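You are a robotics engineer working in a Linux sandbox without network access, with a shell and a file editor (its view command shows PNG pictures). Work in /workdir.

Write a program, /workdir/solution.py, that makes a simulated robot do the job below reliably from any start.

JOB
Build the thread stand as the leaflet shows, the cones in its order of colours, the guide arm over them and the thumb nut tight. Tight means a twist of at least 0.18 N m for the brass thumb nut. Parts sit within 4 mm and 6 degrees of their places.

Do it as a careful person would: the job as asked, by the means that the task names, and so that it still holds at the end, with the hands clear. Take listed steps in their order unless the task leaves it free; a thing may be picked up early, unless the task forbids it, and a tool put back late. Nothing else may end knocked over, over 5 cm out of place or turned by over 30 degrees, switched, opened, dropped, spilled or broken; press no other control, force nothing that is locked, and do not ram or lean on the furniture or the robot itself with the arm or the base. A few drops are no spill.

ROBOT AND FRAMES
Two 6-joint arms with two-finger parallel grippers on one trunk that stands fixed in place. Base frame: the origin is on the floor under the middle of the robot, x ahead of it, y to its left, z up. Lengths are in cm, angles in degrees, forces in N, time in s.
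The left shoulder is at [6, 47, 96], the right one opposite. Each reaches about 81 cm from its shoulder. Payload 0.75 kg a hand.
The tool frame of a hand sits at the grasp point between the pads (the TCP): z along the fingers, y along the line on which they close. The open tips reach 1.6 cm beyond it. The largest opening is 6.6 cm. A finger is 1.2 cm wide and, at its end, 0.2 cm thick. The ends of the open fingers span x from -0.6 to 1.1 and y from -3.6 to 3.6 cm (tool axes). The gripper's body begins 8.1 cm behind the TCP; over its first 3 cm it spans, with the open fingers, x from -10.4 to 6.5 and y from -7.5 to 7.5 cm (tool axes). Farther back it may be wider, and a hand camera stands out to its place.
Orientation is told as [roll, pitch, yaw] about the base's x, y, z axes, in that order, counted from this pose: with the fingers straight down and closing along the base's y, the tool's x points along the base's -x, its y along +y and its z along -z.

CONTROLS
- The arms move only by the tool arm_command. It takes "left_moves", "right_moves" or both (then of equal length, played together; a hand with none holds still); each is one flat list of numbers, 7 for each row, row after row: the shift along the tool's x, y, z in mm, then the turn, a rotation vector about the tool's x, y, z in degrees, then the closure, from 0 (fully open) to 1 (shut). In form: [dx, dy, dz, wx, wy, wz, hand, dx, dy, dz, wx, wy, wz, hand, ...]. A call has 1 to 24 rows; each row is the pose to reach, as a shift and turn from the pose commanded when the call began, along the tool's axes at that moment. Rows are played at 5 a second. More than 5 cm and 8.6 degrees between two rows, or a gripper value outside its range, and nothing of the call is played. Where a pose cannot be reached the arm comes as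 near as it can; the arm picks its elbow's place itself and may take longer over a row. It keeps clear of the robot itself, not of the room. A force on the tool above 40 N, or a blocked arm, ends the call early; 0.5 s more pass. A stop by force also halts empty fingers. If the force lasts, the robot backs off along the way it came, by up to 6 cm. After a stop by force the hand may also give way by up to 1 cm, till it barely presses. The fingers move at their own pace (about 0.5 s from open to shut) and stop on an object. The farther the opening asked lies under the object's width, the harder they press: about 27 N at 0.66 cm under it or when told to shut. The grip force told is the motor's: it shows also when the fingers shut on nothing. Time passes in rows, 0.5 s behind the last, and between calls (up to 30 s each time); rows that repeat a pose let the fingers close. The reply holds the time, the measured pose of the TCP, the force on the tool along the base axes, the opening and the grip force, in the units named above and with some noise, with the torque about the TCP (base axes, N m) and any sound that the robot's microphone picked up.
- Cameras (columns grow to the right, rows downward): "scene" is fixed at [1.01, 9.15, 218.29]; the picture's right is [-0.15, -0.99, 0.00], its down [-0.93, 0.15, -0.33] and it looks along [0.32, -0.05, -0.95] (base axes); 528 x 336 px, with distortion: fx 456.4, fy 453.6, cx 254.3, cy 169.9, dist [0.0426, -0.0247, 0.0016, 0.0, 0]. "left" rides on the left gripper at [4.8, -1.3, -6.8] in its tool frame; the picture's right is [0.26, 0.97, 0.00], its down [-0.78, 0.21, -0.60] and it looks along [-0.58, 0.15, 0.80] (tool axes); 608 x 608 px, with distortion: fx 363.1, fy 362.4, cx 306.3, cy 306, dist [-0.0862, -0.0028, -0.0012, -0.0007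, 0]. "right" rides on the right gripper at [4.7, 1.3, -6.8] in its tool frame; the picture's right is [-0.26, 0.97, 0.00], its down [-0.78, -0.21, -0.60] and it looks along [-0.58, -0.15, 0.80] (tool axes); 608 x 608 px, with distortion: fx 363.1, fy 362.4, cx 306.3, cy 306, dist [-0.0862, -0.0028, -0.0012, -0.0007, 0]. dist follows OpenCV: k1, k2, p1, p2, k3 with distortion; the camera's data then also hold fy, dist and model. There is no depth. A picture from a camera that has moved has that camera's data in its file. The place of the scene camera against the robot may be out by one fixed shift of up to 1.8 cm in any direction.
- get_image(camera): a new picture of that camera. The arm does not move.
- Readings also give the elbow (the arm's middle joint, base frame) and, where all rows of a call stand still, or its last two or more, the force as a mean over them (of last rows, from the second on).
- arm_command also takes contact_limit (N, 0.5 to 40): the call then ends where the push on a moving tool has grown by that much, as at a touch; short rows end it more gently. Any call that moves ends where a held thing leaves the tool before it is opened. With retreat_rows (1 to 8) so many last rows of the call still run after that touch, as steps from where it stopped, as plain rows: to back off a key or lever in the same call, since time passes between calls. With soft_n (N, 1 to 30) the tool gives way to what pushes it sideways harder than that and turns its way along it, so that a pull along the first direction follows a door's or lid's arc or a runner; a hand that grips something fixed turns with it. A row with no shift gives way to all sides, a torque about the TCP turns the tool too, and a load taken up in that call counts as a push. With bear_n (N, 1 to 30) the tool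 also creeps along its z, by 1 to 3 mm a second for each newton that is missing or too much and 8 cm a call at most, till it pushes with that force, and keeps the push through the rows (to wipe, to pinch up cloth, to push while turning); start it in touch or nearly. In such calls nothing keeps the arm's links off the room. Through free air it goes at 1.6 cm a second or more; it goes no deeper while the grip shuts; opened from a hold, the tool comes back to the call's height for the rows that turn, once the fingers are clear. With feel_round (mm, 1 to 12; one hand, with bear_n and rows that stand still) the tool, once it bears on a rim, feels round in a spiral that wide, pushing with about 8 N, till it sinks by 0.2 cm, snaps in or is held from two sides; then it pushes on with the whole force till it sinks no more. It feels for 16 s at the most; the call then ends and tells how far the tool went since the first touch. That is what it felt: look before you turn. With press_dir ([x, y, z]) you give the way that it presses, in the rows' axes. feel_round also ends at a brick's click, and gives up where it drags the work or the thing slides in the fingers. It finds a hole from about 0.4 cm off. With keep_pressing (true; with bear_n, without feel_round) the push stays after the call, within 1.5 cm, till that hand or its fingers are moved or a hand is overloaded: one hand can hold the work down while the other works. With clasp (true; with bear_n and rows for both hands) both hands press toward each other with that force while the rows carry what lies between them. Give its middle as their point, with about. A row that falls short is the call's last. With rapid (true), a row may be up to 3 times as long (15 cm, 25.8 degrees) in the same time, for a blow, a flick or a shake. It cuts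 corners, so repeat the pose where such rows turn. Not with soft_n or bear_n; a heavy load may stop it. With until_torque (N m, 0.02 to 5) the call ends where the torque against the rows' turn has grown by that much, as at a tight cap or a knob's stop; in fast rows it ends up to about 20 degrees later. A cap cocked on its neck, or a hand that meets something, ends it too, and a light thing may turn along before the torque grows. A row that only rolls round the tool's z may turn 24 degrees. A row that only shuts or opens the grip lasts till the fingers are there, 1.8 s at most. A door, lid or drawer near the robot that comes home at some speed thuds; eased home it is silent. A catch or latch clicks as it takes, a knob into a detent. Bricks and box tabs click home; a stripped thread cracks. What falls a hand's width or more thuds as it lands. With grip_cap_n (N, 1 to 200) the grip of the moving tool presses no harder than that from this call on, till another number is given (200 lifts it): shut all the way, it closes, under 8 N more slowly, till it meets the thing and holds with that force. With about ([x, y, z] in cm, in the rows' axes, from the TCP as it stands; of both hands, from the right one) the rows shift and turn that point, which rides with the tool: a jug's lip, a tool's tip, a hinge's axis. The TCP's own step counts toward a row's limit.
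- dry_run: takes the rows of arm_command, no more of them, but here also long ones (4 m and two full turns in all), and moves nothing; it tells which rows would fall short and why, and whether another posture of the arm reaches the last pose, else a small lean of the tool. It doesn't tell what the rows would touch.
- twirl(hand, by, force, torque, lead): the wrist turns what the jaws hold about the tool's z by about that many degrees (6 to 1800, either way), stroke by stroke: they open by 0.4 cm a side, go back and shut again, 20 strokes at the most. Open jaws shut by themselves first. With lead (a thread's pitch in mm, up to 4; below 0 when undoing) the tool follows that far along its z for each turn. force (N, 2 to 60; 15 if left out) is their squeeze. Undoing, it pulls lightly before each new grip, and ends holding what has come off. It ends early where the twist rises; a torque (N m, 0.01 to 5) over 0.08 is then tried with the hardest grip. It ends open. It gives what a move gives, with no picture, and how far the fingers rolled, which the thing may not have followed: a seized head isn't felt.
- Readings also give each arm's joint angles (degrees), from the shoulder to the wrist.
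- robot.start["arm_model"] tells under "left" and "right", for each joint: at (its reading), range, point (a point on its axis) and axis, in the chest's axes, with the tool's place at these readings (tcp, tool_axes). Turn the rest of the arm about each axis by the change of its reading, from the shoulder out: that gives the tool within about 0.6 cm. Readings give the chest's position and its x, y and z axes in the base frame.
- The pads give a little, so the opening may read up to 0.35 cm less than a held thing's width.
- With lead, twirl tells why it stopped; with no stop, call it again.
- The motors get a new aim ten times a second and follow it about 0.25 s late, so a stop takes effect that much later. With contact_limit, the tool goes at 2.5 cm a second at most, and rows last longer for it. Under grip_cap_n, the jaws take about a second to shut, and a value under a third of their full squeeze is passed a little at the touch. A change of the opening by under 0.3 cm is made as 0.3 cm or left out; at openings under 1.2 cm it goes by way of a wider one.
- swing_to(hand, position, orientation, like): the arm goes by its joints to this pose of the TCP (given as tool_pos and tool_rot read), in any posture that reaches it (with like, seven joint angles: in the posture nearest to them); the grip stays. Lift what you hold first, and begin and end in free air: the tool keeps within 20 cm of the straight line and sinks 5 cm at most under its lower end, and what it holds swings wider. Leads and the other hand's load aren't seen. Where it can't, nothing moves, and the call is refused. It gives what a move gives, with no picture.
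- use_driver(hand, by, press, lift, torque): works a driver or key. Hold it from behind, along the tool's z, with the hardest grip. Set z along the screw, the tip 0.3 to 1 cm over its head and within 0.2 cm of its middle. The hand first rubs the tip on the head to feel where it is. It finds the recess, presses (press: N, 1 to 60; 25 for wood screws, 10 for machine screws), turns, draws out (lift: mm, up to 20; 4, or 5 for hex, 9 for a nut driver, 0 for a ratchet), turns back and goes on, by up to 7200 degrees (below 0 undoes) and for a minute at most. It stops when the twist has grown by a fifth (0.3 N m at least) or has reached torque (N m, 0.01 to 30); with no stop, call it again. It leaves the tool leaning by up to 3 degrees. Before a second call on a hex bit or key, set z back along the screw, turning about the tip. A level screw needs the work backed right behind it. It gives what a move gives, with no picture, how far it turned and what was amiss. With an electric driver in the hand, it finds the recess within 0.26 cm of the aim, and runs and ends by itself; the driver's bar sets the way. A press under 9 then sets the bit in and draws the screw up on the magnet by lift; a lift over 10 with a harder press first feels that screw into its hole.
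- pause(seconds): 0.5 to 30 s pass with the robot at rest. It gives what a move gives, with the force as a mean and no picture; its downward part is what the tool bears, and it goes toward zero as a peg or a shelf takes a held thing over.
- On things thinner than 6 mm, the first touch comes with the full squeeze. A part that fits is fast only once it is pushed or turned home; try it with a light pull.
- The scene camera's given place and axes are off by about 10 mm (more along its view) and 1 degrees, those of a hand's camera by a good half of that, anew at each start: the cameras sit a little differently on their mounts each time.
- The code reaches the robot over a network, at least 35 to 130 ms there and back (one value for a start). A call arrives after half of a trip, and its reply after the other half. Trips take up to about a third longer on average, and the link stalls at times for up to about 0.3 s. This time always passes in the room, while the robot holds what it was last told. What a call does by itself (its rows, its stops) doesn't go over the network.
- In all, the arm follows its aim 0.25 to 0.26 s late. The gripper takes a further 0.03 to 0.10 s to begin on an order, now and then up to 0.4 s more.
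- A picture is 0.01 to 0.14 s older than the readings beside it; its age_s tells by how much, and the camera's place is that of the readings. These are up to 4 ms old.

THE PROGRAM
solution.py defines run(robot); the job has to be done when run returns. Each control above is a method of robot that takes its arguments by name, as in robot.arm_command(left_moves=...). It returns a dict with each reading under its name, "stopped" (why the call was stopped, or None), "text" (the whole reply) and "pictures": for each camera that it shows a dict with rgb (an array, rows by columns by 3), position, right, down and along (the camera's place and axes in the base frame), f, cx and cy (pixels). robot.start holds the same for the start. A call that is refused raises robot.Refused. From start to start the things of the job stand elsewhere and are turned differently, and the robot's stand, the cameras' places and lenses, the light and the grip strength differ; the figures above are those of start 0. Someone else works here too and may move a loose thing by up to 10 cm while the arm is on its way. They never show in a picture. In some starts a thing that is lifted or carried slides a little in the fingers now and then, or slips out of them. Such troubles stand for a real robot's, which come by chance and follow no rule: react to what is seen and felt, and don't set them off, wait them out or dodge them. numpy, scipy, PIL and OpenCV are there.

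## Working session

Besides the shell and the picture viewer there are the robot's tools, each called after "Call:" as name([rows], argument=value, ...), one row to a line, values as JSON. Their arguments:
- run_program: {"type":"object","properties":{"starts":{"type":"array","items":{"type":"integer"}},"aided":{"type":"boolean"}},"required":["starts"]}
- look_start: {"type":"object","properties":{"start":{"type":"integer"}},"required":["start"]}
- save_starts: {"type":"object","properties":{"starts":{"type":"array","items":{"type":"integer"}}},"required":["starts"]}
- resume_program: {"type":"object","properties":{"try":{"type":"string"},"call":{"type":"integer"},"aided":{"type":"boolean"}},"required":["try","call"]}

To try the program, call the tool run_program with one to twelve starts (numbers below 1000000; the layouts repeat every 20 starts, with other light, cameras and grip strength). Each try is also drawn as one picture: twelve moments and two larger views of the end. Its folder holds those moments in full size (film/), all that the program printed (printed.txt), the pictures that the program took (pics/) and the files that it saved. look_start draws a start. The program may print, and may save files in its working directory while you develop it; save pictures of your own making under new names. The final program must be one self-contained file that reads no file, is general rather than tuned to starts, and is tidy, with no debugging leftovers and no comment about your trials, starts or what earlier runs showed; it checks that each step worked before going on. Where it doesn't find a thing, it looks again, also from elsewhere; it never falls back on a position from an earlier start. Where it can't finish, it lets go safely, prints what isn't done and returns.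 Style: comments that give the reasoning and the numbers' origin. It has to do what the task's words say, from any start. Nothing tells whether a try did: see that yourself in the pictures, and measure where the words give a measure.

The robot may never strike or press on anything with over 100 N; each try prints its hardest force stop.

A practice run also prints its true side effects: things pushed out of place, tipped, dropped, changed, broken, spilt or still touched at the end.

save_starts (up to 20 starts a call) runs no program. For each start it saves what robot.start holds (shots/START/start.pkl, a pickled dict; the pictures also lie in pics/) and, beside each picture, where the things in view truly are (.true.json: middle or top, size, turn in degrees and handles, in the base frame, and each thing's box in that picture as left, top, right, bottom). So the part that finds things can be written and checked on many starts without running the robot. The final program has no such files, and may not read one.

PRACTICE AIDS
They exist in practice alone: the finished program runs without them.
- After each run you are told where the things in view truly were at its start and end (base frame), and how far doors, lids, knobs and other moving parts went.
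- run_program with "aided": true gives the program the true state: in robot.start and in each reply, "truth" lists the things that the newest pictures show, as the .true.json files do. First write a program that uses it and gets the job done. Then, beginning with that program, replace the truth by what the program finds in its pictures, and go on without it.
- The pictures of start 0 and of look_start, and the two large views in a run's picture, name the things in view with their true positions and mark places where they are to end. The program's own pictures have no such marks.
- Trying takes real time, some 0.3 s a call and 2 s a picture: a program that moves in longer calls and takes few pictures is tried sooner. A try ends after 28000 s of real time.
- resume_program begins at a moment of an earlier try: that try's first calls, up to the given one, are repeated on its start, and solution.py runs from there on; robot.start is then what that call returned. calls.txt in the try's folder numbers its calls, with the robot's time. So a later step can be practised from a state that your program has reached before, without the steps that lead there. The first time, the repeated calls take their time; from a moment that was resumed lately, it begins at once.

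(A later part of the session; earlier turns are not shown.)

```bash
cd /workdir; cat src/j_build.py
```

```text
# ---------------------------------------------------------------------------------------------
# The job
# ---------------------------------------------------------------------------------------------

BOSSES, SOCKET = [(0, PITCH), (0, 0), (0, -PITCH)], [(SOCKET_X, 0)]
# The leaflet's steps in their order: each kind's places on the base, left to right, and its height there.
STEPS = {SPINDLE: (BOSSES, PLATE_TOP), DISH: (BOSSES, BOSS_TOP), SLEEVE: (BOSSES, BOSS_TOP + DISH_TOP),
         CONE: (BOSSES, BOSS_TOP + DISH_FLOOR), MAST: (SOCKET, PLATE_TOP), GUIDE: (SOCKET, PLATE_TOP + MAST_SHOULDER),
         NUT: (SOCKET, PLATE_TOP + STUD_TOP - NUT_COLLAR)}
TIGHT = 0.18  # N m, as the job says
SPARE_TRIES = 8  # for each step, beyond one for each part
AWKWARD = 7.0  # the cost of a carry above which it pays to look for one in two stages


class Job(Hands):
    def __init__(self, robot):
        super().__init__(robot)
        self.seats, self.roomy, self.tight = {}, {}, False

    def lookouts(self):
        """Go through the lookouts, with a picture at each."""
        for arm in self.arms:
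            self.park(self.other(arm))
            arm.set_opening(OPEN)
            for lookout in LOOKOUTS:
                self.travel(arm, self.posture(arm, *lookout))
                yield self.look(arm)

    def survey(self):
        scene = self.scene
        for arm in self.arms:
            arm.line(raised(arm.tool, max(33 - arm.tool[2, 3], 0.5)))
        for _ in range(3):
            list(self.lookouts())
            if scene.all(LEAFLET) and all(len(scene.all(kind)) == count for kind, (count, _) in SOUGHT.items()):
                break
        for kind in (BASE, LEAFLET, RACK):
            if not scene.all(kind):
                raise Trouble(f"the {kind.name} isn't to be seen")
        self.park(self.arms[1])
        for skip in range(0, 12, 3):
            if scene.leaflet_hues is None:
                self.look_at(self.arms[0], [apply(scene.one(LEAFLET).place @ LEAFLET_FACE, [0, 10.5, 5])], skip, distances=(35,))
        if scene.leaflet_hues is None:
            raise Trouble("the leaflet's colours can't be read")
        self.stock_rack()

    def stock_rack(self):
        """The rack looks the same from both ends; the mast, which towers over one of them, tells them apart."""
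        rack = self.scene.one(RACK)
        arm = min(self.arms, key=lambda arm: np.linalg.norm(rack.place[:3, 3] - arm.kin.shoulder))
        for skip in range(0, 12, 3):
            shot = self.look_at(arm, [apply(rack.place, [0, y, 11]) for y in (-7, 7)], skip, distances=(30,), across=rack.place[:3, 1])
            ends = [Seat(rack, pose(None, [0, way * RACK_MAST, 0]), RACK_FLOOR) for way in (1, -1)] if shot else []
            supports = [self.scene.fit(shot, end.linked, MAST.shape, None, self.scene.screens(shot), IN_A_HOLE)[0].support for end in ends]
            if shot and max(supports) > 0.45 and np.ptp(supports) > 0.12:
                break
        else:
            raise Trouble("the mast isn't to be seen in the rack")
        rack.place = rack.place @ pose(rz(180 * np.argmax(supports)))
        for kind, y in [(SPINDLE, y) for y in RACK_SPINDLES] + [(MAST, RACK_MAST)]:
            seat = Seat(rack, pose(None, [0, y, 0]), RACK_FLOOR, RACK_TOP)
            place, link = seat.linked()
            thing = self.scene.add(kind, place, IN_A_HOLE, link)
            thing.seat = seat
            self.scene.measure(shot, thing)

    def search(self, found, near=None):
        """Look round a point, then all over the bench, until `found()` holds."""
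        for skip in (0, 5) if near is not None else ():
            for arm in sorted(self.arms, key=lambda arm: np.linalg.norm(near - arm.kin.shoulder)):
                if not found():
                    self.look_at(arm, [near], skip, distances=(25, 33), dips=(40, 60))
        lookouts = self.lookouts()
        while not found() and next(lookouts, None):
            pass
        return found()

    def occupant(self, seat):
        return next((thing for thing in self.scene.things if thing.seat is seat), None)

    def nominal(self, kind):
        """Where the parts of a kind are to end."""
        spots, height = STEPS[kind]
        return [self.scene.one(BASE).place @ pose(None, [*spot, height]) for spot in spots]

    def make_seats(self, kind):
        """Rods go into the base; all else goes onto a rod, which may lean a little."""
        base, (spots, height) = self.scene.one(BASE), STEPS[kind]
        if kind in RODS:
            return [Seat(base, pose(None, [*spot, 0]), height, BOSS_TOP if kind is SPINDLE else SOCKET_TOP) for spot in spots]
        if spots is BOSSES:
            return [Seat(self.occupant(seat), np.eye(4), height - PLATE_TOP, SPINDLE_TOP) for seat in self.seats[SPINDLE]]
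        mast = self.occupant(self.seats[MAST][0])
        yaw = bearing((inv(mast.place) @ base.place)[:3, 0])
        entries = (STUD_TOP, TENON_TOP) if kind is GUIDE else (STUD_TOP,)
        return [Seat(mast, pose(rz(yaw - wrapped(yaw, 90))), height - PLATE_TOP, *entries)]

    def taking(self, thing, but=(), to_come=()):
        room = Room(self.scene, [thing, *self.touched_at(thing.seat), *but], to_come=to_come)
        return stances(self.arms, room, thing.kind, thing.place, thing.seat)

    def giving(self, kind, seat):
        return stances(self.arms, Room(self.scene, self.touched_at(seat)), kind, seat.place, seat)

    def bare_spots(self, thing):
        """Places on the bench where a part fits with room for the fingers, those in front of the base first."""
        kind, room = thing.kind, Room(self.scene, [thing], to_come=[(k, place) for k in STEPS for place in self.nominal(k)])
        best = apply(self.scene.one(BASE).place, [-14, 0, 0])[:2]
        on_the_bench = cv2.morphologyEx(self.scene.bare.astype(np.uint8), cv2.MORPH_CLOSE, np.ones((3, 3))) & (GRID[..., 0] > 26)
        outline = kind.shape.points[::5] * [1, 1, 0]
        for yaw in np.arange(0, kind.symmetry or 1, 30):
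            mask = footprint(kind, yaw, 1.5)
            cover = cv2.filter2D(on_the_bench.astype(np.float32), -1, mask / mask.sum(), borderType=cv2.BORDER_CONSTANT)
            cells, chosen = GRID[::3, ::3][cover[::3, ::3] > 0.97], []
            for cell in sorted(cells, key=lambda cell: np.linalg.norm(cell - best)):
                place = pose(rz(yaw), [*cell, 0])
                if (all(np.linalg.norm(cell - other) > 6 for other in chosen)
                        and room.distances(np.c_[apply(place, outline), np.zeros(len(outline))]).min() > 3):
                    chosen.append(cell)
                    yield Seat(None, place, 0.0)
                    if len(chosen) == (3 if kind.symmetry else 8):
                        break

    def best_relay(self, thing, taking, giving=None, to_come=()):
        """The cheapest first stage of a carry that goes on to `giving`: its total cost, its spot and its stances."""
        room, options = Room(self.scene, [thing], to_come=to_come), [(np.inf, None, None, None)]
        for spot in self.bare_spots(thing) if taking and thing.kind not in RODS else ():
            there = stances(self.arms, room, thing.kind, spot.place)
            cost, first, second = best_carry(taking, there)
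            options.append((cost + best_carry(there, giving or there)[0], spot, first, second))
        return min(options, key=lambda option: option[0])

    def carry(self, thing, seat, taking, giving):
        """Take a part and put it on a seat. If it won't go on, try once more, watched from elsewhere."""
        arm = giving.arm
        watcher = self.post_watcher(thing, seat, giving, taking.joints[[0, -1]])
        self.take(thing, taking)
        try:
            seen = self.put(seat, giving, watcher)
        except Trouble as trouble:
            if isinstance(trouble, Slipped) or not arm.load:
                raise
            print(f"{trouble}; trying again")
            self.back_off(arm)
            giving = self.stance_in_hand(arm, seat)
            seen = self.put(seat, giving, self.post_watcher(thing, seat, giving, [arm.q], 4))
        if seat.parent:
            self.verify(thing, seat, seen)

    def stance_in_hand(self, arm, seat):
        """A stance over a seat for a part as it now sits between the pads."""
        thing = arm.load
        self.check_load(arm)
        tilt = math.degrees(math.atan2(-thing.place[0, 2], -thing.place[2, 2]))
        option = best_stance(arm, Room(self.scene, self.touched_at(seat)), thing.kind, arm.grip, seat.place, tilt,
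                             max(hover(thing.kind, arm.grip), clearing(seat)))
        if not option:
            raise Trouble(f"the {arm.side} arm can't get the {thing.kind.name} there as it holds it")
        return option

    def verify(self, thing, seat, seen):
        """The part has to show on its seat, within the job's 4 mm and 6 degrees less the doubt of the sighting."""
        sightings = thing.sightings - seen
        if not seen:
            thing.loosen(spread([0.2, 0.2, 0.5], [2, 2, 0]))
        if not self.search(lambda: thing.sightings > sightings, seat.place[:3, 3]):
            self.lose(thing)
            raise Trouble(f"the {thing.kind.name} isn't on its seat")
        foot, lean = self.offset(thing, seat)
        if np.linalg.norm(foot - seat.height * UP) > 0.35 or lean > 5:
            thing.seat = Seat(seat.parent, seat.frame, foot[2], *seat.entries)
            raise Trouble(f"the {thing.kind.name} doesn't sit right")
        if thing.kind in RODS:
            self.scene.bed(thing)

    def lose(self, thing):
        """A part that has fallen is somewhere on the bench, most likely under where it was."""
        place = thing.world
        thing.move_to(pose(rz(bearing(place[:3, 0])), [*place[:2, 3], 0]), None, spread([1, 1, 0.01], [0.1, 0.1, 5]))
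        thing.seat, thing.misses = None, 1

    def back_off(self, arm):
        """Straight up is free wherever the hands work: rods, holes and parts all stand upright."""
        if not arm.load:
            arm.set_opening(min(arm.width + SLACK, OPEN) if arm.closure > 0.99 else OPEN * (1 - arm.closure))
        load = outline_points(arm.load) if arm.load else None
        for _ in range(6):
            goal = raised(arm.tool, 2.5)
            if self.room_for(arm).gap(arm, arm.q, arm.width, load) > 2 or not allowed(arm, arm.joints_for(goal)):
                return
            arm.line(goal, speed=5, free=False)

    def set_down(self, arm):
        """Put what a hand holds back into the rack, or on the bare bench."""
        thing = arm.load
        for seat in [arm.source] if thing.kind in RODS else self.bare_spots(thing):
            try:
                giving = self.stance_in_hand(arm, seat)
            except Slipped:
                raise
            except Trouble:
                continue
            return self.put(seat, giving, self.post_watcher(thing, seat, giving, [arm.q]))
        raise Trouble(f"there is no place to put the {thing.kind.name} down")

    def empty_hands(self):
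        for arm in self.arms:
            try:
                arm.check_grip()
            except Slipped:
                self.lose(arm.load)
                arm.load = None
            self.back_off(arm)
        for arm in self.arms:
            if arm.load:
                self.set_down(arm)

    def suits(self, thing, seat):
        """A part that hangs on a seat has to be put right there; a cone goes where the leaflet shows its colour."""
        def hangs_on(part):
            return bool(part.seat) and part.seat.parent is seat.parent and part.seat.frame is seat.frame

        if any(map(hangs_on, self.scene.all(thing.kind))):
            return hangs_on(thing)
        if thing.kind is CONE:
            return np.argmax(np.array(self.scene.leaflet_hues) @ thing.hue) == self.seats[CONE].index(seat)
        return True

    def advance(self, kind, seats):
        """Bring one part of a kind onto one of the open seats, or a stage nearer to it."""
        scene = self.scene
        if kind in SOUGHT and scene.count(kind) < SOUGHT[kind][0]:
            near = next((apply(stray.place, UP) for stray in scene.strays(kind)), None)
            self.search(lambda: scene.count(kind) == SOUGHT[kind][0], near)
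        parts = [thing for thing in scene.all(kind) if thing.seat not in self.seats[kind] and thing not in scene.strays(kind)]
        taking, giving = {thing: self.taking(thing) for thing in parts}, {seat: self.giving(kind, seat) for seat in seats}
        carries = {(thing, seat): best_carry(taking[thing], giving[seat]) for thing in parts for seat in seats if self.suits(thing, seat)}
        if not carries:
            raise Trouble(f"no {kind.name} is to be found for the open seats")
        # Parts are dealt out to the seats as a whole, so that no hard pair is left over for the end.
        deals = [[pair for pair in zip(order, seats) if pair in carries] for order in itertools.permutations(parts + [None] * len(seats), len(seats))]
        deal = min(deals, key=lambda deal: sum(min(carries[pair][0], 2 * AWKWARD) - 100 for pair in deal))
        # The seat that is hardest to reach is served first, while its neighbours are low.
        thing, seat = max(deal, key=lambda pair: (carries[pair][2].cost if carries[pair][2] else -1 - (not taking[pair[0]])))
        cost, first, second = carries[thing, seat]
        if cost > AWKWARD:
            relay = self.best_relay(thing, taking[thing], giving[seat])
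            if relay[0] + 1 < cost:
                return self.carry(thing, *relay[1:])
        if not first:
            return self.make_room(thing)
        self.carry(thing, seat, first, second)

    def make_room(self, thing):
        """Move a loose neighbour that keeps the fingers from a part."""
        loose = [other for other in self.scene.things if other.kind in STEPS and not other.seat and other is not thing]
        for other in sorted(loose, key=lambda other: np.linalg.norm(other.place[:3, 3] - thing.place[:3, 3]))[:2]:
            if len(self.taking(thing, [other])) > len(self.taking(thing)):
                relay = self.best_relay(other, self.taking(other))
                if relay[1]:
                    return self.carry(other, *relay[1:])
        raise Trouble(f"neither hand can get the {thing.kind.name} to its seat")

    def clear_ahead(self, kind):
        """Move away, while they can still be reached, the later parts that the growing stand would hem in."""
        order = list(STEPS)
        for thing in self.scene.things:
            if thing.kind in order[order.index(kind) + 1:] and not thing.seat and not thing.misses and not self.roomy.get(thing):
                earlier = order[:order.index(thing.kind)]
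                gone = [other for other in self.scene.things if other.kind in earlier]
                to_come = [(k, place) for k in earlier + [thing.kind] * (STEPS[thing.kind][0] is BOSSES) for place in self.nominal(k)]
                later = min((option.cost for option in self.taking(thing, gone, to_come).values()), default=np.inf)
                if later > 3:
                    taking = self.taking(thing)
                    relay = self.best_relay(thing, taking, to_come=to_come)
                    if not relay[1] or relay[2].cost + 1 > later:
                        continue
                    self.carry(thing, *relay[1:])
                self.roomy[thing] = True

    def persist(self, done, act, tries):
        """Act until a step is done. After any trouble the hands are emptied and the bench is seen afresh."""
        upset = False
        for _ in range(tries):
            try:
                if upset:
                    self.empty_hands()
                upset = False
                if done():
                    return
                act()
            except Trouble as trouble:
                print(trouble)
                upset = True
        if upset or not done():
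            raise Trouble("too many tries have failed")

    def install(self, kind):
        seats = self.seats[kind] = self.make_seats(kind)

        def act():
            self.clear_ahead(kind)
            self.advance(kind, [seat for seat in seats if not self.occupant(seat)])

        self.persist(lambda: all(map(self.occupant, seats)), act, len(seats) + SPARE_TRIES)

    def tighten(self):
        """Screw the nut down. It is too far for an upright hand, so a tilted one swings round the stud in strokes.

        The pads are the torque limit: squeezing with 27 N they slip on the nut at about 0.35 N m. The twist is
        what the joints' torque at the end of a stroke has over that of a stroke with open fingers."""
        scene, seat = self.scene, self.seats[NUT][0]
        nut, grip, home = self.occupant(seat), Grip((0, 0, 1.2), 2.74), MAST_SHOULDER + HUB_TOP
        room = Room(scene, self.touched_at(seat))
        options = [(sweep(arm, room, grip, seat.at(home), tilt), arm, tilt) for arm in self.arms for tilt in TILTS]
        options = [(headings, arm, tilt) for headings, arm, tilt in options
                   if len(headings) > 4 and stance(arm, room, grip, nut.place, np.median(headings), tilt, hover(NUT, grip))]
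        if not options:
            raise Trouble("neither hand can turn the thumb nut")
        headings, arm, tilt = max(options, key=lambda option: np.ptp(option[0]) - 1.2 * option[2])
        middle, stroke = np.median(headings), headings[::2]

        def at(heading, height=0.0):
            return raised(grip.tool(nut.place, heading, tilt), height)

        def turn_to(heading, height=0.0, **options):
            now = bearing(-arm.tool[:3, 0] + arm.tool[:3, 2])
            count = math.ceil(abs(wrapped(heading - now)) / 7 + 0.01)
            reply = arm.follow([at(now + wrapped(heading - now) * k / count, height * min(k / 3, 1)) for k in range(1, count + 1)], **options)
            return reply[arm.side + "_torque"][2]

        def look_again():
            scene.jostle(seat.parent)
            for doubt in (0.03, 0.3):
                nut.loosen(spread([0, 0, doubt], 0))
                if self.sees(nut, arm):
                    return self.offset(nut, seat)[0][2]
            self.lose(nut)
            raise Trouble("the thumb nut has come off the stud")

        self.park(self.other(arm))
        self.travel(arm, arm.joints_for(at(middle, hover(NUT, grip))))
        arm.set_opening(grip.width + SLACK, grip_cap_n=27)
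        look_again()
        arm.settle(at(middle), 0.2, PAD, speed=5)
        idle, twists = [], [0.0]
        for _ in range(3):
            turn_to(stroke[0])
            idle.append(turn_to(stroke[-1]))
        for _ in range(round(2 * (seat.height - home) / THREAD * 360 / np.ptp(stroke))):
            turn_to(stroke[0])
            gap = look_again() - home
            arm.settle(at(stroke[0]), 0.15, PAD, tries=2)
            self.close_on(arm, nut, grip)
            # A light push makes the thread take hold; near the hub the finger tips have no room for it.
            twists.append(turn_to(stroke[-1], -float(np.clip(gap - 0.35, 0.02, 0.3)), free=False) - np.median(idle))
            arm.set_opening(grip.width + SLACK)
            nut.place = raised(nut.place, -THREAD * np.ptp(stroke) / 360 * (gap > 0))
            # A reading is good to 0.035 N m, so two in a row have to clear the limit by that much between them.
            if min(twists[-2:]) > TIGHT and np.mean(twists[-2:]) > TIGHT + 0.035:
                self.tight = gap < 0.3
                break
        turn_to(middle)
        arm.line(at(middle, hover(NUT, grip)))
        if not self.tight:
            raise Trouble("the thumb nut hasn't come down tight on the guide arm")
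        seat.height = home
        print(f"the thumb nut holds a twist of {np.mean(twists[-2:]):.2f} N m")

    def build(self):
        self.persist(lambda: self.scene.all(MAST), self.survey, 3)
        for kind in STEPS:
            self.install(kind)
        self.persist(lambda: self.tight, lambda: self.tighten() if self.occupant(self.seats[NUT][0]) else self.install(NUT), 5)

    def undone(self):
        """What is missing or out of place, as last seen."""
        faults = []
        for kind, (spots, _) in STEPS.items():
            right = 0
            for seat in filter(self.occupant, self.seats.get(kind, [])):
                foot, lean = self.offset(self.occupant(seat), seat)
                right += np.linalg.norm(foot - seat.height * UP) < 0.4 and lean < 6
            if right < len(spots):
                faults.append(f"{kind.name}: {right} of {len(spots)} in place")
        return faults + ["the thumb nut isn't tight"] * (not self.tight)

    def finish(self):
        """Empty the hands, look the stand over and take the arms out of the way."""
        def look_over():
            for arm in self.arms if self.scene.all(BASE) else ():
                self.look_at(arm, [apply(self.scene.one(BASE).place, [2, 0, z]) for z in (3, 22)], distances=(36,), dips=(25, 40))
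                self.park(arm)

        for action in (self.empty_hands, self.empty_hands, look_over):
            try:
                action()
            except Trouble as trouble:
                print(trouble)


def run(robot):
    job = Job(robot)
    try:
        job.build()
    except Trouble as trouble:
        print(f"giving up: {trouble}")
    job.finish()
    faults = job.undone()
    print("not done: " + "; ".join(faults) if faults else "the thread stand is built")
```

```bash
cd /workdir; cat src/d_belief.py src/e_scene.py
```

```text
# ---------------------------------------------------------------------------------------------
# Belief: one Kalman filter over the arms' errors and the poses of all things.
# Its frame is the robot's base frame, lowered so that the bench's top is z = 0.
# ---------------------------------------------------------------------------------------------

BENCH_HEIGHT, BENCH_HEIGHT_DOUBT = 74.0, 2.0  # a desk's height; the first picture of the base measures it


class Belief:
    def __init__(self):
        self.cov, self.owners = np.zeros((0, 0)), []

    def enrol(self, owner, size):
        owner.slot = slice(len(self.cov), len(self.cov) + size)
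        self.cov = np.pad(self.cov, (0, size))
        self.owners.append(owner)

    def drop_last(self):
        kept = self.owners.pop().slot.start
        self.cov = self.cov[:kept, :kept].copy()

    def renew(self, slot, cov, link=None):
        """Give a slot a new value: `link` @ state plus noise of covariance `cov`."""
        link = np.zeros((len(cov), len(self.cov))) if link is None else link
        across = link @ self.cov
        self.cov[slot, :], self.cov[:, slot] = across, across.T
        self.cov[slot, slot] = across @ link.T + cov

    def blank(self):
        return np.zeros((6, len(self.cov)))

    def absorb(self, relation, seen, information, pull):
        """Take in that a shape was `seen` at a pose; `relation` tells the expected pose and its slope."""
        done = np.zeros(len(self.cov))
        for _ in range(3):  # the first errors are degrees large, so the step is taken anew from where it led
            expected, slope = relation()
            across = self.cov @ slope.T
            gain = across @ np.linalg.inv(np.eye(6) + information @ slope @ across)
            step = gain @ (pull + information @ (twist_between(expected, seen) + slope @ done)) - done
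            for owner in self.owners:
                owner.nudge(step[owner.slot])
            done += step
        self.cov -= gain @ information @ across.T
        self.cov = (self.cov + self.cov.T) / 2


def held_against(frame, reference):
    """A relation for Belief.absorb: a frame's pose, told as if the reference stayed where it is now."""
    was = reference()[0]

    def relation():
        (place, slope), (now, reference_slope) = frame(), reference()
        return was @ inv(now) @ place, slope - carried(reference_slope, place[:3, 3] - now[:3, 3])

    return relation


class Thing:
    """Something on the bench or in a hand; `place` is then its pose in that hand's frame."""

    def __init__(self, belief, kind, place, doubt, link=None):
        self.belief, self.kind, self.place = belief, kind, place
        self.holder, self.seat, self.hue = None, None, np.zeros(3)
        self.sightings, self.misses = 0, 0
        belief.enrol(self, 6)
        belief.renew(self.slot, doubt, None if link is None else np.pad(link, ((0, 0), (0, 6))))

    def nudge(self, twist):
        self.place = nudged(self.place, twist)

    @property
    def world(self):
        return self.holder.tool @ self.place if self.holder else self.place

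    def frame(self, offset=np.eye(4)):
        """The pose of a frame fixed to the thing, and how the filter's state moves it."""
        if self.holder:
            tool, slope = self.holder.frame()
            slope = carried(slope, tool[:3, :3] @ self.place[:3, 3])
        else:
            tool, slope = np.eye(4), self.belief.blank()
        slope[:, self.slot] = both_ways(tool[:3, :3])
        world = tool @ self.place
        return world @ offset, carried(slope, world[:3, :3] @ offset[:3, 3])

    def loosen(self, doubt):
        self.belief.cov[self.slot, self.slot] += doubt

    def move_to(self, place, link, doubt):
        """Give the thing a new place, which shares the errors that `link` tells of."""
        self.place, self.holder, self.misses = place, None, 0
        self.belief.renew(self.slot, doubt, link)


class ArmModel:
    """Where a hand and its camera truly are, given what the motors read.

    The errors are joint zeros (degrees), the shift and lean of the arm's mount, a remainder that changes
    as the arm moves on, and the camera's seat. Their sizes follow the robot's data sheet."""
    ZEROS, MOUNT, REST, SEAT = slice(0, 6), slice(6, 12), slice(12, 18), slice(18, 24)
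    REMAINDER = spread(0.05, 0.1)

    def __init__(self, belief, start, side):
        self.belief, self.side, self.kin = belief, side, Kinematics(start, side)
        self.errors, self.seatings = np.zeros(24), 0
        self.errors[8] = -BENCH_HEIGHT
        belief.enrol(self, 24)
        cov = np.zeros((24, 24))
        cov[self.ZEROS, self.ZEROS] = np.diag(np.array([0.9, 0.9, 0.9, 2.7, 2.7, 2.7]) ** 2)
        cov[self.MOUNT, self.MOUNT] = spread(0.4, [0.35, 0.35, 0])
        cov[self.REST, self.REST] = self.REMAINDER
        cov[self.SEAT, self.SEAT] = spread([0.35, 0.35, 0.85], 0.35)
        belief.renew(self.slot, cov)
        self.q = np.array(start[side + "_joint angles"])[Kinematics.JOINTS]
        self.take_readings(start)
        self.seat = inv(self.read) @ camera_pose(start["pictures"][side])

    def nudge(self, step):
        self.errors += step

    def take_readings(self, reply):
        self.width = reply[self.side + "_width"]
        self.read_at(pose(from_rpy(reply[self.side + "_tool_rot"]), reply[self.side + "_tool_pos"]),
                     np.array(reply[self.side + "_joint angles"])[Kinematics.JOINTS])

    def read_at(self, read, q):
        q = self.kin.refined(q, read)
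        # What the model leaves unexplained stays much the same nearby, and is new some 25 degrees on.
        kept = math.exp(-np.linalg.norm(q - self.q) / 25)
        rest = np.arange(self.slot.start, self.slot.stop)[self.REST]
        link = self.belief.blank()
        link[:, rest] = kept * np.eye(6)
        self.belief.renew(slice(rest[0], rest[-1] + 1), (1 - kept ** 2) * self.REMAINDER, link)
        self.errors[self.REST] *= kept
        zeros = np.arange(self.slot.start, self.slot.stop)[self.ZEROS]
        self.belief.cov[zeros, zeros] += (1 - kept) * 0.03 ** 2
        self.read, self.q = read, q

    def mount(self):
        about = pose(None, self.kin.shoulder)
        return nudged(about, self.errors[self.MOUNT]) @ inv(about)

    def true_pose(self, q):
        return nudged(self.mount() @ self.kin.forward(q + self.errors[self.ZEROS]), self.errors[self.REST])

    def joints_for(self, T, like=None):
        """The readings at which the tool is truly at T, or None if that is out of reach."""
        q = self.kin.inverse(inv(self.mount()) @ nudged(T, -self.errors[self.REST]))
        if q is None:
            return None
        return (q if like is None else self.kin.nearest(q, like)) - self.errors[self.ZEROS]

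    @property
    def tool(self):
        return self.true_pose(self.q)

    def frame(self):
        tool, slope = self.tool, self.belief.blank()
        slope[:, self.slot][:, self.ZEROS] = self.kin.jacobian(self.q + self.errors[self.ZEROS])
        slope[:, self.slot][:, self.MOUNT] = carried(np.eye(6), tool[:3, 3] - apply(self.mount(), self.kin.shoulder))
        slope[:, self.slot][:, self.REST] = np.eye(6)
        return tool, slope

    def camera_seat(self):
        return self.seat @ nudged(np.eye(4), self.errors[self.SEAT])

    def camera_frame(self):
        tool, slope = self.frame()
        camera = tool @ self.camera_seat()
        slope = carried(slope, camera[:3, 3] - tool[:3, 3])
        slope[:, self.slot][:, self.SEAT] = both_ways(camera[:3, :3])
        return camera, slope

    def fingers(self, tool):
        return [(shape, tool @ pose(None, [0, side * self.width / 2, 0])) for shape, side in zip(FINGERS, (1, -1))]


# ---------------------------------------------------------------------------------------------
# The scene: finding things, and keeping track of them from picture to picture
# ---------------------------------------------------------------------------------------------

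CELL = 0.4  # cm; the maps of the bench cover what the arms can reach in front of the robot
GRID = np.stack(np.meshgrid(np.arange(18, 86, CELL), np.arange(-66, 60, CELL), indexing="ij"), -1)
# For each kind that is found by its colour: how many there are, and the height at which it is widest.
SOUGHT = {BASE: (1, 1.0), RACK: (1, 2.2), CONE: (3, 4.0), DISH: (3, 0.5), SLEEVE: (3, 1.6), GUIDE: (1, 0.8), NUT: (1, 0.9)}
# How far a fitted outline may be off because the model is simpler than the thing (cm, degrees).
ROUGHNESS = {LEAFLET: spread(0.06, 0.15), CONE: spread(0.05, 0.4), RACK: spread(0.04, 0.2)}
FINE = spread(0.015, 0.08)
IN_A_HOLE = spread(0.03, [0.6, 0.6, 1.5])  # 0.3 mm of play in a hole 3 cm deep


def hue_of(tones):
    """Log colours without their brightness, as directions."""
    return unit(tones - tones.mean(-1, keepdims=True) + 1e-9)


def footprint(kind, yaw, grow=0.0):
    """The kind's solids from above as a mask on the grid's cells, with its origin in the middle."""
    half = int((np.linalg.norm(kind.shape.points[:, :2], axis=1).max() + 2.5) / CELL)
    cells = np.stack(np.meshgrid(*[np.arange(-half, half + 1) * CELL] * 2, indexing="ij"), -1) @ rz(yaw)[:2, :2]
    gaps = [np.linalg.norm(np.maximum(np.abs(cells - frame[:2, 3]) - size[:2], 0), axis=2) - size[3] for frame, size in kind.solids]
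    return (np.min(gaps, 0) <= grow).astype(np.float32)


class Shot:
    """A picture with the arm that took it, and what it showed."""

    def __init__(self, arm, view):
        self.arm, self.view, self.fits = arm, view, {}
        self.seen, self.missed = set(), set()

    @property
    def camera(self):
        return self.arm.tool @ self.arm.camera_seat()

    def pixels(self, points):
        return self.view.lens.project(apply(inv(self.camera), points))


class Scene:
    def __init__(self, belief, arms):
        self.belief, self.arms, self.things = belief, arms, []
        self.rng = np.random.default_rng(0)
        self.bench_colour, self.leaflet_hues = {}, None
        self.bare = np.zeros(GRID.shape[:2], bool)  # cells that have been seen as bare bench
        heights = np.ix_([arm.slot.start + 8 for arm in arms], [arm.slot.start + 8 for arm in arms])
        belief.cov[heights] += BENCH_HEIGHT_DOUBT ** 2

    def all(self, kind):
        return [thing for thing in self.things if thing.kind is kind]

    def one(self, kind):
        return max(self.all(kind), key=lambda thing: thing.sightings, default=None)

    def count(self, kind):
        """How many things of a kind are accounted for: seated, in a hand, or there when last looked at."""
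        return len(self.all(kind)) - len(self.strays(kind))

    def strays(self, kind):
        return [thing for thing in self.all(kind) if thing.misses and not thing.seat and not thing.holder]

    def add(self, kind, place, doubt, link=None):
        self.things.append(Thing(self.belief, kind, place, doubt, link))
        return self.things[-1]

    def unknown_solids(self):
        """What isn't modelled is given a wide berth: the wall behind the leaflet, and the gear that lies
        beyond the rack's end, which is lower than 12 cm."""
        leaflet, rack, solids = self.one(LEAFLET), self.one(RACK), []
        if leaflet:
            solids.append(cuboid(21, 60, -150, 150, 0, 100, pose(None, leaflet.place[:3, 3])))
        if rack:
            solids.append(cuboid(5, 40, -80, -19, 0, 12, pose(None, rack.place[:3, 3])))
        return solids

    def riders(self, thing):
        return [other for other in self.things if other.seat and other.seat.parent is thing]

    def jostle(self, rod):
        """A rod that has been touched may lean by its play (0.8 degrees), and takes along what is on it."""
        link = self.belief.blank().T
        for thing in [rod] + self.riders(rod):
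            link[thing.slot] = carried(np.eye(6), thing.place[:3, 3] - apply(rod.place, 1.5 * UP))
            thing.loosen(spread(0.02, [0.5, 0.5, 1.0 * bool(thing.kind.symmetry)]) * (thing is not rod))
        self.belief.cov += link @ spread(0, [0.4, 0.4, 1.5 * bool(rod.kind.symmetry)]) @ link.T

    def bed(self, rod):
        """A rod that is home has its foot in the middle of its hole's floor."""
        seat = rod.seat
        relation = held_against(rod.frame, lambda: seat.parent.frame(seat.frame))
        self.belief.absorb(relation, pose(rod.place[:3, :3], seat.place[:3, 3]), np.diag([600.0] * 3 + [0.0] * 3), np.zeros(6))

    def screens(self, shot, but=()):
        """All that can hide a thing. Margins cover what is rough in the hands' shapes and places."""
        screens = [(thing.kind.shape, thing.world, 0.03) for thing in self.things if thing not in but]
        for arm in self.arms:
            own = arm is shot.arm
            screens += [(shape, place, 0.08 if own else 0.35) for shape, place in arm.fingers(arm.tool)]
            screens += [] if own else [(HAND, arm.tool, 0.5)]
        return screens

    def develop(self, arm, picture):
        """Make a shot of a picture: find the bench's colour in it, and mask the fingers."""
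        arm.read_at(camera_pose(picture) @ inv(arm.seat), arm.q)
        shot = Shot(arm, View(picture))
        view = shot.view
        ground = ring(GRID[::4, ::4].reshape(-1, 2), 0)
        ground = ground[(ground[:, 0] > 25) & (ground[:, 0] < 60) & (np.abs(ground[:, 1]) < 35)]
        ground = ground[view.inside(shot.pixels(ground))]
        ground = ground[~hidden_by(self.screens(shot), shot.camera[:3, 3], ground)]
        if len(ground) > 30:
            colours = pick(view.rgb, shot.pixels(ground)[None])[0]
            colours = colours[(colours.min(1) > 0.75 * colours.max(1)) & (colours.min(1) > 60)]
            if len(colours) > 30:
                self.bench_colour[arm] = np.median(colours, 0)
        view.bench_colour = self.bench_colour.get(arm, view.bench_colour)
        if arm.seatings < 3 and arm.width > 6:
            arm.seatings += self.seat_camera(shot)
            view.maps.clear()
        for shape, place in arm.fingers(arm.tool):
            for _, _, corners in shape.pieces:
                between = np.vstack([corners + s * (np.roll(corners, 4, 0) - corners) for s in (0, 0.25, 0.5)])
                cv2.fillConvexPoly(view.free, cv2.convexHull(shot.pixels(apply(place, between)).astype(np.int32)), 0)
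        view.free = cv2.erode(view.free, np.ones((7, 7)))
        return shot

    def fit(self, shot, frame, shape, paint, screens, roughness):
        """Fit a shape at `frame`; gives the fit and a function that takes it into the belief."""
        relation = held_against(frame, shot.arm.camera_frame)
        place, slope = relation()
        fit = Fit(shot.view, shot.camera, shape, paint, place, slope @ self.belief.cov @ slope.T + roughness, screens, self.rng)

        def accept():
            damping = np.linalg.inv(np.eye(6) + fit.information @ roughness)
            self.belief.absorb(relation, fit.place, damping @ fit.information, damping @ fit.pull)

        return fit, accept

    def seat_camera(self, shot):
        """The open fingers, in the camera's own picture, tell how it sits on the hand."""
        shape = Shape()
        for tip, side in zip(FINGER_TIPS, (1, -1)):
            shape.loft(np.reshape(tip.pieces[0][2], (2, 4, 3)) + [0, side * shot.arm.width / 2, 0], skip=(0,))
        fit, accept = self.fit(shot, shot.arm.frame, shape, "black", [], spread(0.06, 0.4))
        shot.fits["fingers"] = fit
        if fit.support > 0.6 and fit.contrast > 0.6:
            accept()
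            return True
        return False

    def measure(self, shot, thing, strict=False):
        """Look for a thing where it is expected. A thing that is new has to show more plainly."""
        kind = thing.kind
        screens = self.screens(shot, [thing] + self.strays(kind) * strict)
        fit, accept = self.fit(shot, thing.frame, kind.shape, kind.paint, screens, ROUGHNESS.get(kind, FINE))
        shot.fits[thing] = fit
        if strict:
            plain = fit.support > 0.55 and fit.contrast > (0.3 if kind is LEAFLET else 0.45) and fit.share > 0.55
        else:
            plain = fit.support > 0.5 or (fit.support > 0.4 and (fit.contrast > 0.4 or not kind.paint))
        # A wide search finds a few edges anywhere; it has to rest on a good part of the thing, or on a close view.
        if plain and fit.surprise < 5 and (fit.blur < 8 or fit.share > 0.3 or fit.edges.weight.sum() > 35):
            accept()
            shot.seen.add(thing)
            thing.sightings, thing.misses = thing.sightings + 1, 0
            if kind is CONE:
                thing.hue = thing.hue + self.hue_at(shot, apply(thing.world, np.outer(np.arange(2, 7.5, 0.5), UP)), screens)
            return True
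        if fit.in_view and fit.share > 0.55:
            shot.missed.add(thing)
            thing.misses += 1
        return False

    @staticmethod
    def hue_at(shot, points, screens):
        """The sum of the hues at those of the points that are in plain view."""
        px = shot.pixels(points)
        plain = shot.view.inside(px) & ~hidden_by(screens, shot.camera[:3, 3], points)
        return plain @ hue_of(pick(shot.view.balanced(), px[None])[0])

    def track(self, shot):
        """Big fixed things go first: they pin the camera down, which narrows the search for the rest."""
        order = {BASE: 0, RACK: 1, LEAFLET: 3, SPINDLE: 4, MAST: 4}
        for thing in sorted(self.things, key=lambda thing: order.get(thing.kind, 2)):
            self.measure(shot, thing)

    def from_above(self, shot, height, image):
        """An image laid onto the level plane at a height, and where that plane is in plain view."""
        px = shot.pixels(np.dstack([GRID, np.full(GRID.shape[:2], height)]))
        return pick(image, px), pick(shot.view.free, px) * shot.view.inside(px)

    def guesses(self, shot, kind):
        """Poses at which a patch of the kind's colour has about its footprint, the best first."""
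        height = SOUGHT[kind][1]
        paint, clear = self.from_above(shot, height, shot.view.paint(kind.paint))
        cells = np.argwhere(clear * paint > 0.2)
        known = [(thing.kind.shape, thing.world, 0.3) for thing in self.things if thing.seat or thing.holder or not thing.misses]
        taken = cells[hidden_by(known, shot.camera[:3, 3], ring(GRID[tuple(cells.T)], height))]
        clear[tuple(taken.T)] = 0
        evidence = (2 * paint - 1) * clear
        yaws = np.arange(0, kind.symmetry or 1, 6)
        scores = []
        for yaw in yaws:
            inner, outer = footprint(kind, yaw, -0.3 * (not kind.symmetry)), footprint(kind, yaw, 2.2) - footprint(kind, yaw, 0.9)
            scores.append(cv2.filter2D(evidence, -1, 0.6 * inner / inner.sum() - 0.4 * outer / outer.sum(), borderType=cv2.BORDER_CONSTANT))
        scores, found = np.array(scores), []
        while len(found) < SOUGHT[kind][0] + 3 and scores.max() > 0.4:
            k, i, j = np.unravel_index(scores.argmax(), scores.shape)
            found.append(pose(rz(yaws[k]), [*GRID[i, j], 0]))
            near = np.linalg.norm(GRID - GRID[i, j], axis=2) < max(kind.shape.radius * 0.8, 2)
            scores[np.abs(wrapped(yaws - yaws[k])) < 40] *= ~near
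        return found

    def discover(self, shot, kind):
        """Add the things of a kind that this picture shows and that aren't known yet."""
        for guess in self.guesses(shot, kind):
            if self.count(kind) >= SOUGHT[kind][0]:
                break
            # The guess was made through this camera, so it shares the camera's errors.
            camera, slope = shot.arm.camera_frame()
            link = carried(slope, guess[:3, 3] - camera[:3, 3])
            ray = guess[:3, 3] - camera[:3, 3]
            link[:2] -= np.outer(ray[:2] / ray[2], link[2])
            link[2:5] = 0
            link[5] *= bool(kind.symmetry)
            reach = 0.4 + 0.2 * kind.shape.radius
            self.try_out(shot, kind, guess, spread([reach, reach, 0.01], [0.1, 0.1, 5 * bool(kind.symmetry)]), link)

    def try_out(self, shot, kind, place, doubt, link):
        """Test a guess. If all of its kind are known already, it is the nearest one that went missing."""
        trial = self.add(kind, place, doubt, link)
        found = self.measure(shot, trial, strict=True)
        if found and len(self.all(kind)) <= SOUGHT.get(kind, (1,))[0]:
            return
        self.things.remove(trial)
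        shot.missed.discard(trial)
        if found:
            thing = min(self.strays(kind), key=lambda stray: np.linalg.norm(stray.place[:3, 3] - trial.place[:3, 3]))
            turn = wrapped(bearing(thing.place[:3, 0]) - bearing(trial.place[:3, 0]))
            thing.move_to(*trial.frame(pose(rz(turn - wrapped(turn, kind.symmetry or 360)))), np.zeros((6, 6)))
            thing.hue, shot.fits[thing] = trial.hue, shot.fits[trial]
            shot.seen.add(thing)
            shot.missed.discard(thing)
            for rider in self.riders(thing):
                rider.move_to(*rider.seat.linked(), IN_A_HOLE)
        self.belief.drop_last()

    def map_bench(self, shot):
        """Note where the picture shows bare bench: grey, and neither much lighter nor darker than the rest."""
        tone, clear = self.from_above(shot, 0.0, shot.view.balanced())
        self.bare |= (clear > 0.9) & (np.ptp(tone, axis=2) < 0.09) & (tone.mean(2) > -0.35) & (tone.mean(2) < 0.12)

    def take_in(self, shot):
        """All that is done with any picture: track what is known, and look for what is missing."""
        self.track(shot)
        for kind, (count, _) in SOUGHT.items():
            if (kind is BASE or self.all(BASE)) and self.count(kind) < count:
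                self.discover(shot, kind)
            if kind is BASE and self.all(BASE) and not self.all(LEAFLET):
                # The leaflet stands behind the base, facing the robot.
                place, link = self.one(BASE).frame(pose(None, [11, 0, 0]))
                self.try_out(shot, LEAFLET, place, spread([2.5, 6, 0.01], [0.1, 0.1, 2.5]), link)
        if self.all(BASE):
            self.map_bench(shot)
        if self.leaflet_hues is None and self.one(LEAFLET) in shot.seen:
            self.read_leaflet(shot)

    def read_leaflet(self, shot):
        """The cones are the three big patches of colour in the drawing of the finished stand, lower left."""
        left, up = np.meshgrid(np.arange(18, 3, -0.1), np.arange(8, 1.5, -0.1))
        leaflet = self.one(LEAFLET)
        points = apply(leaflet.place @ LEAFLET_FACE, np.dstack([0 * left, left, up]))
        px = shot.pixels(points)
        if not (shot.view.inside(px).all() and pick(shot.view.free, px).min() > 0.5) or hidden_by(
                self.screens(shot, [leaflet]), shot.camera[:3, 3], points[::8, ::8].reshape(-1, 3)).any():
            return
        tone = pick(shot.view.balanced(), px)
        tone -= np.median(tone, (0, 1))  # the paper's own tint
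        mask = cv2.erode((np.ptp(tone, axis=2) > 0.45).astype(np.uint8), np.ones((3, 3)))
        _, labels, stats, middles = cv2.connectedComponentsWithStats(mask)
        areas = np.r_[stats[1:, cv2.CC_STAT_AREA], 0, 0, 0, 0]
        largest = np.argsort(-areas)[:4]
        if areas[largest[2]] > max(100, 2 * areas[largest[3]]):  # 1 square cm; a drawn cone has about 3
            patches = sorted(largest[:3] + 1, key=lambda label: middles[label, 0])
            self.leaflet_hues = [unit(hue_of(tone[labels == label]).sum(0)) for label in patches]
```

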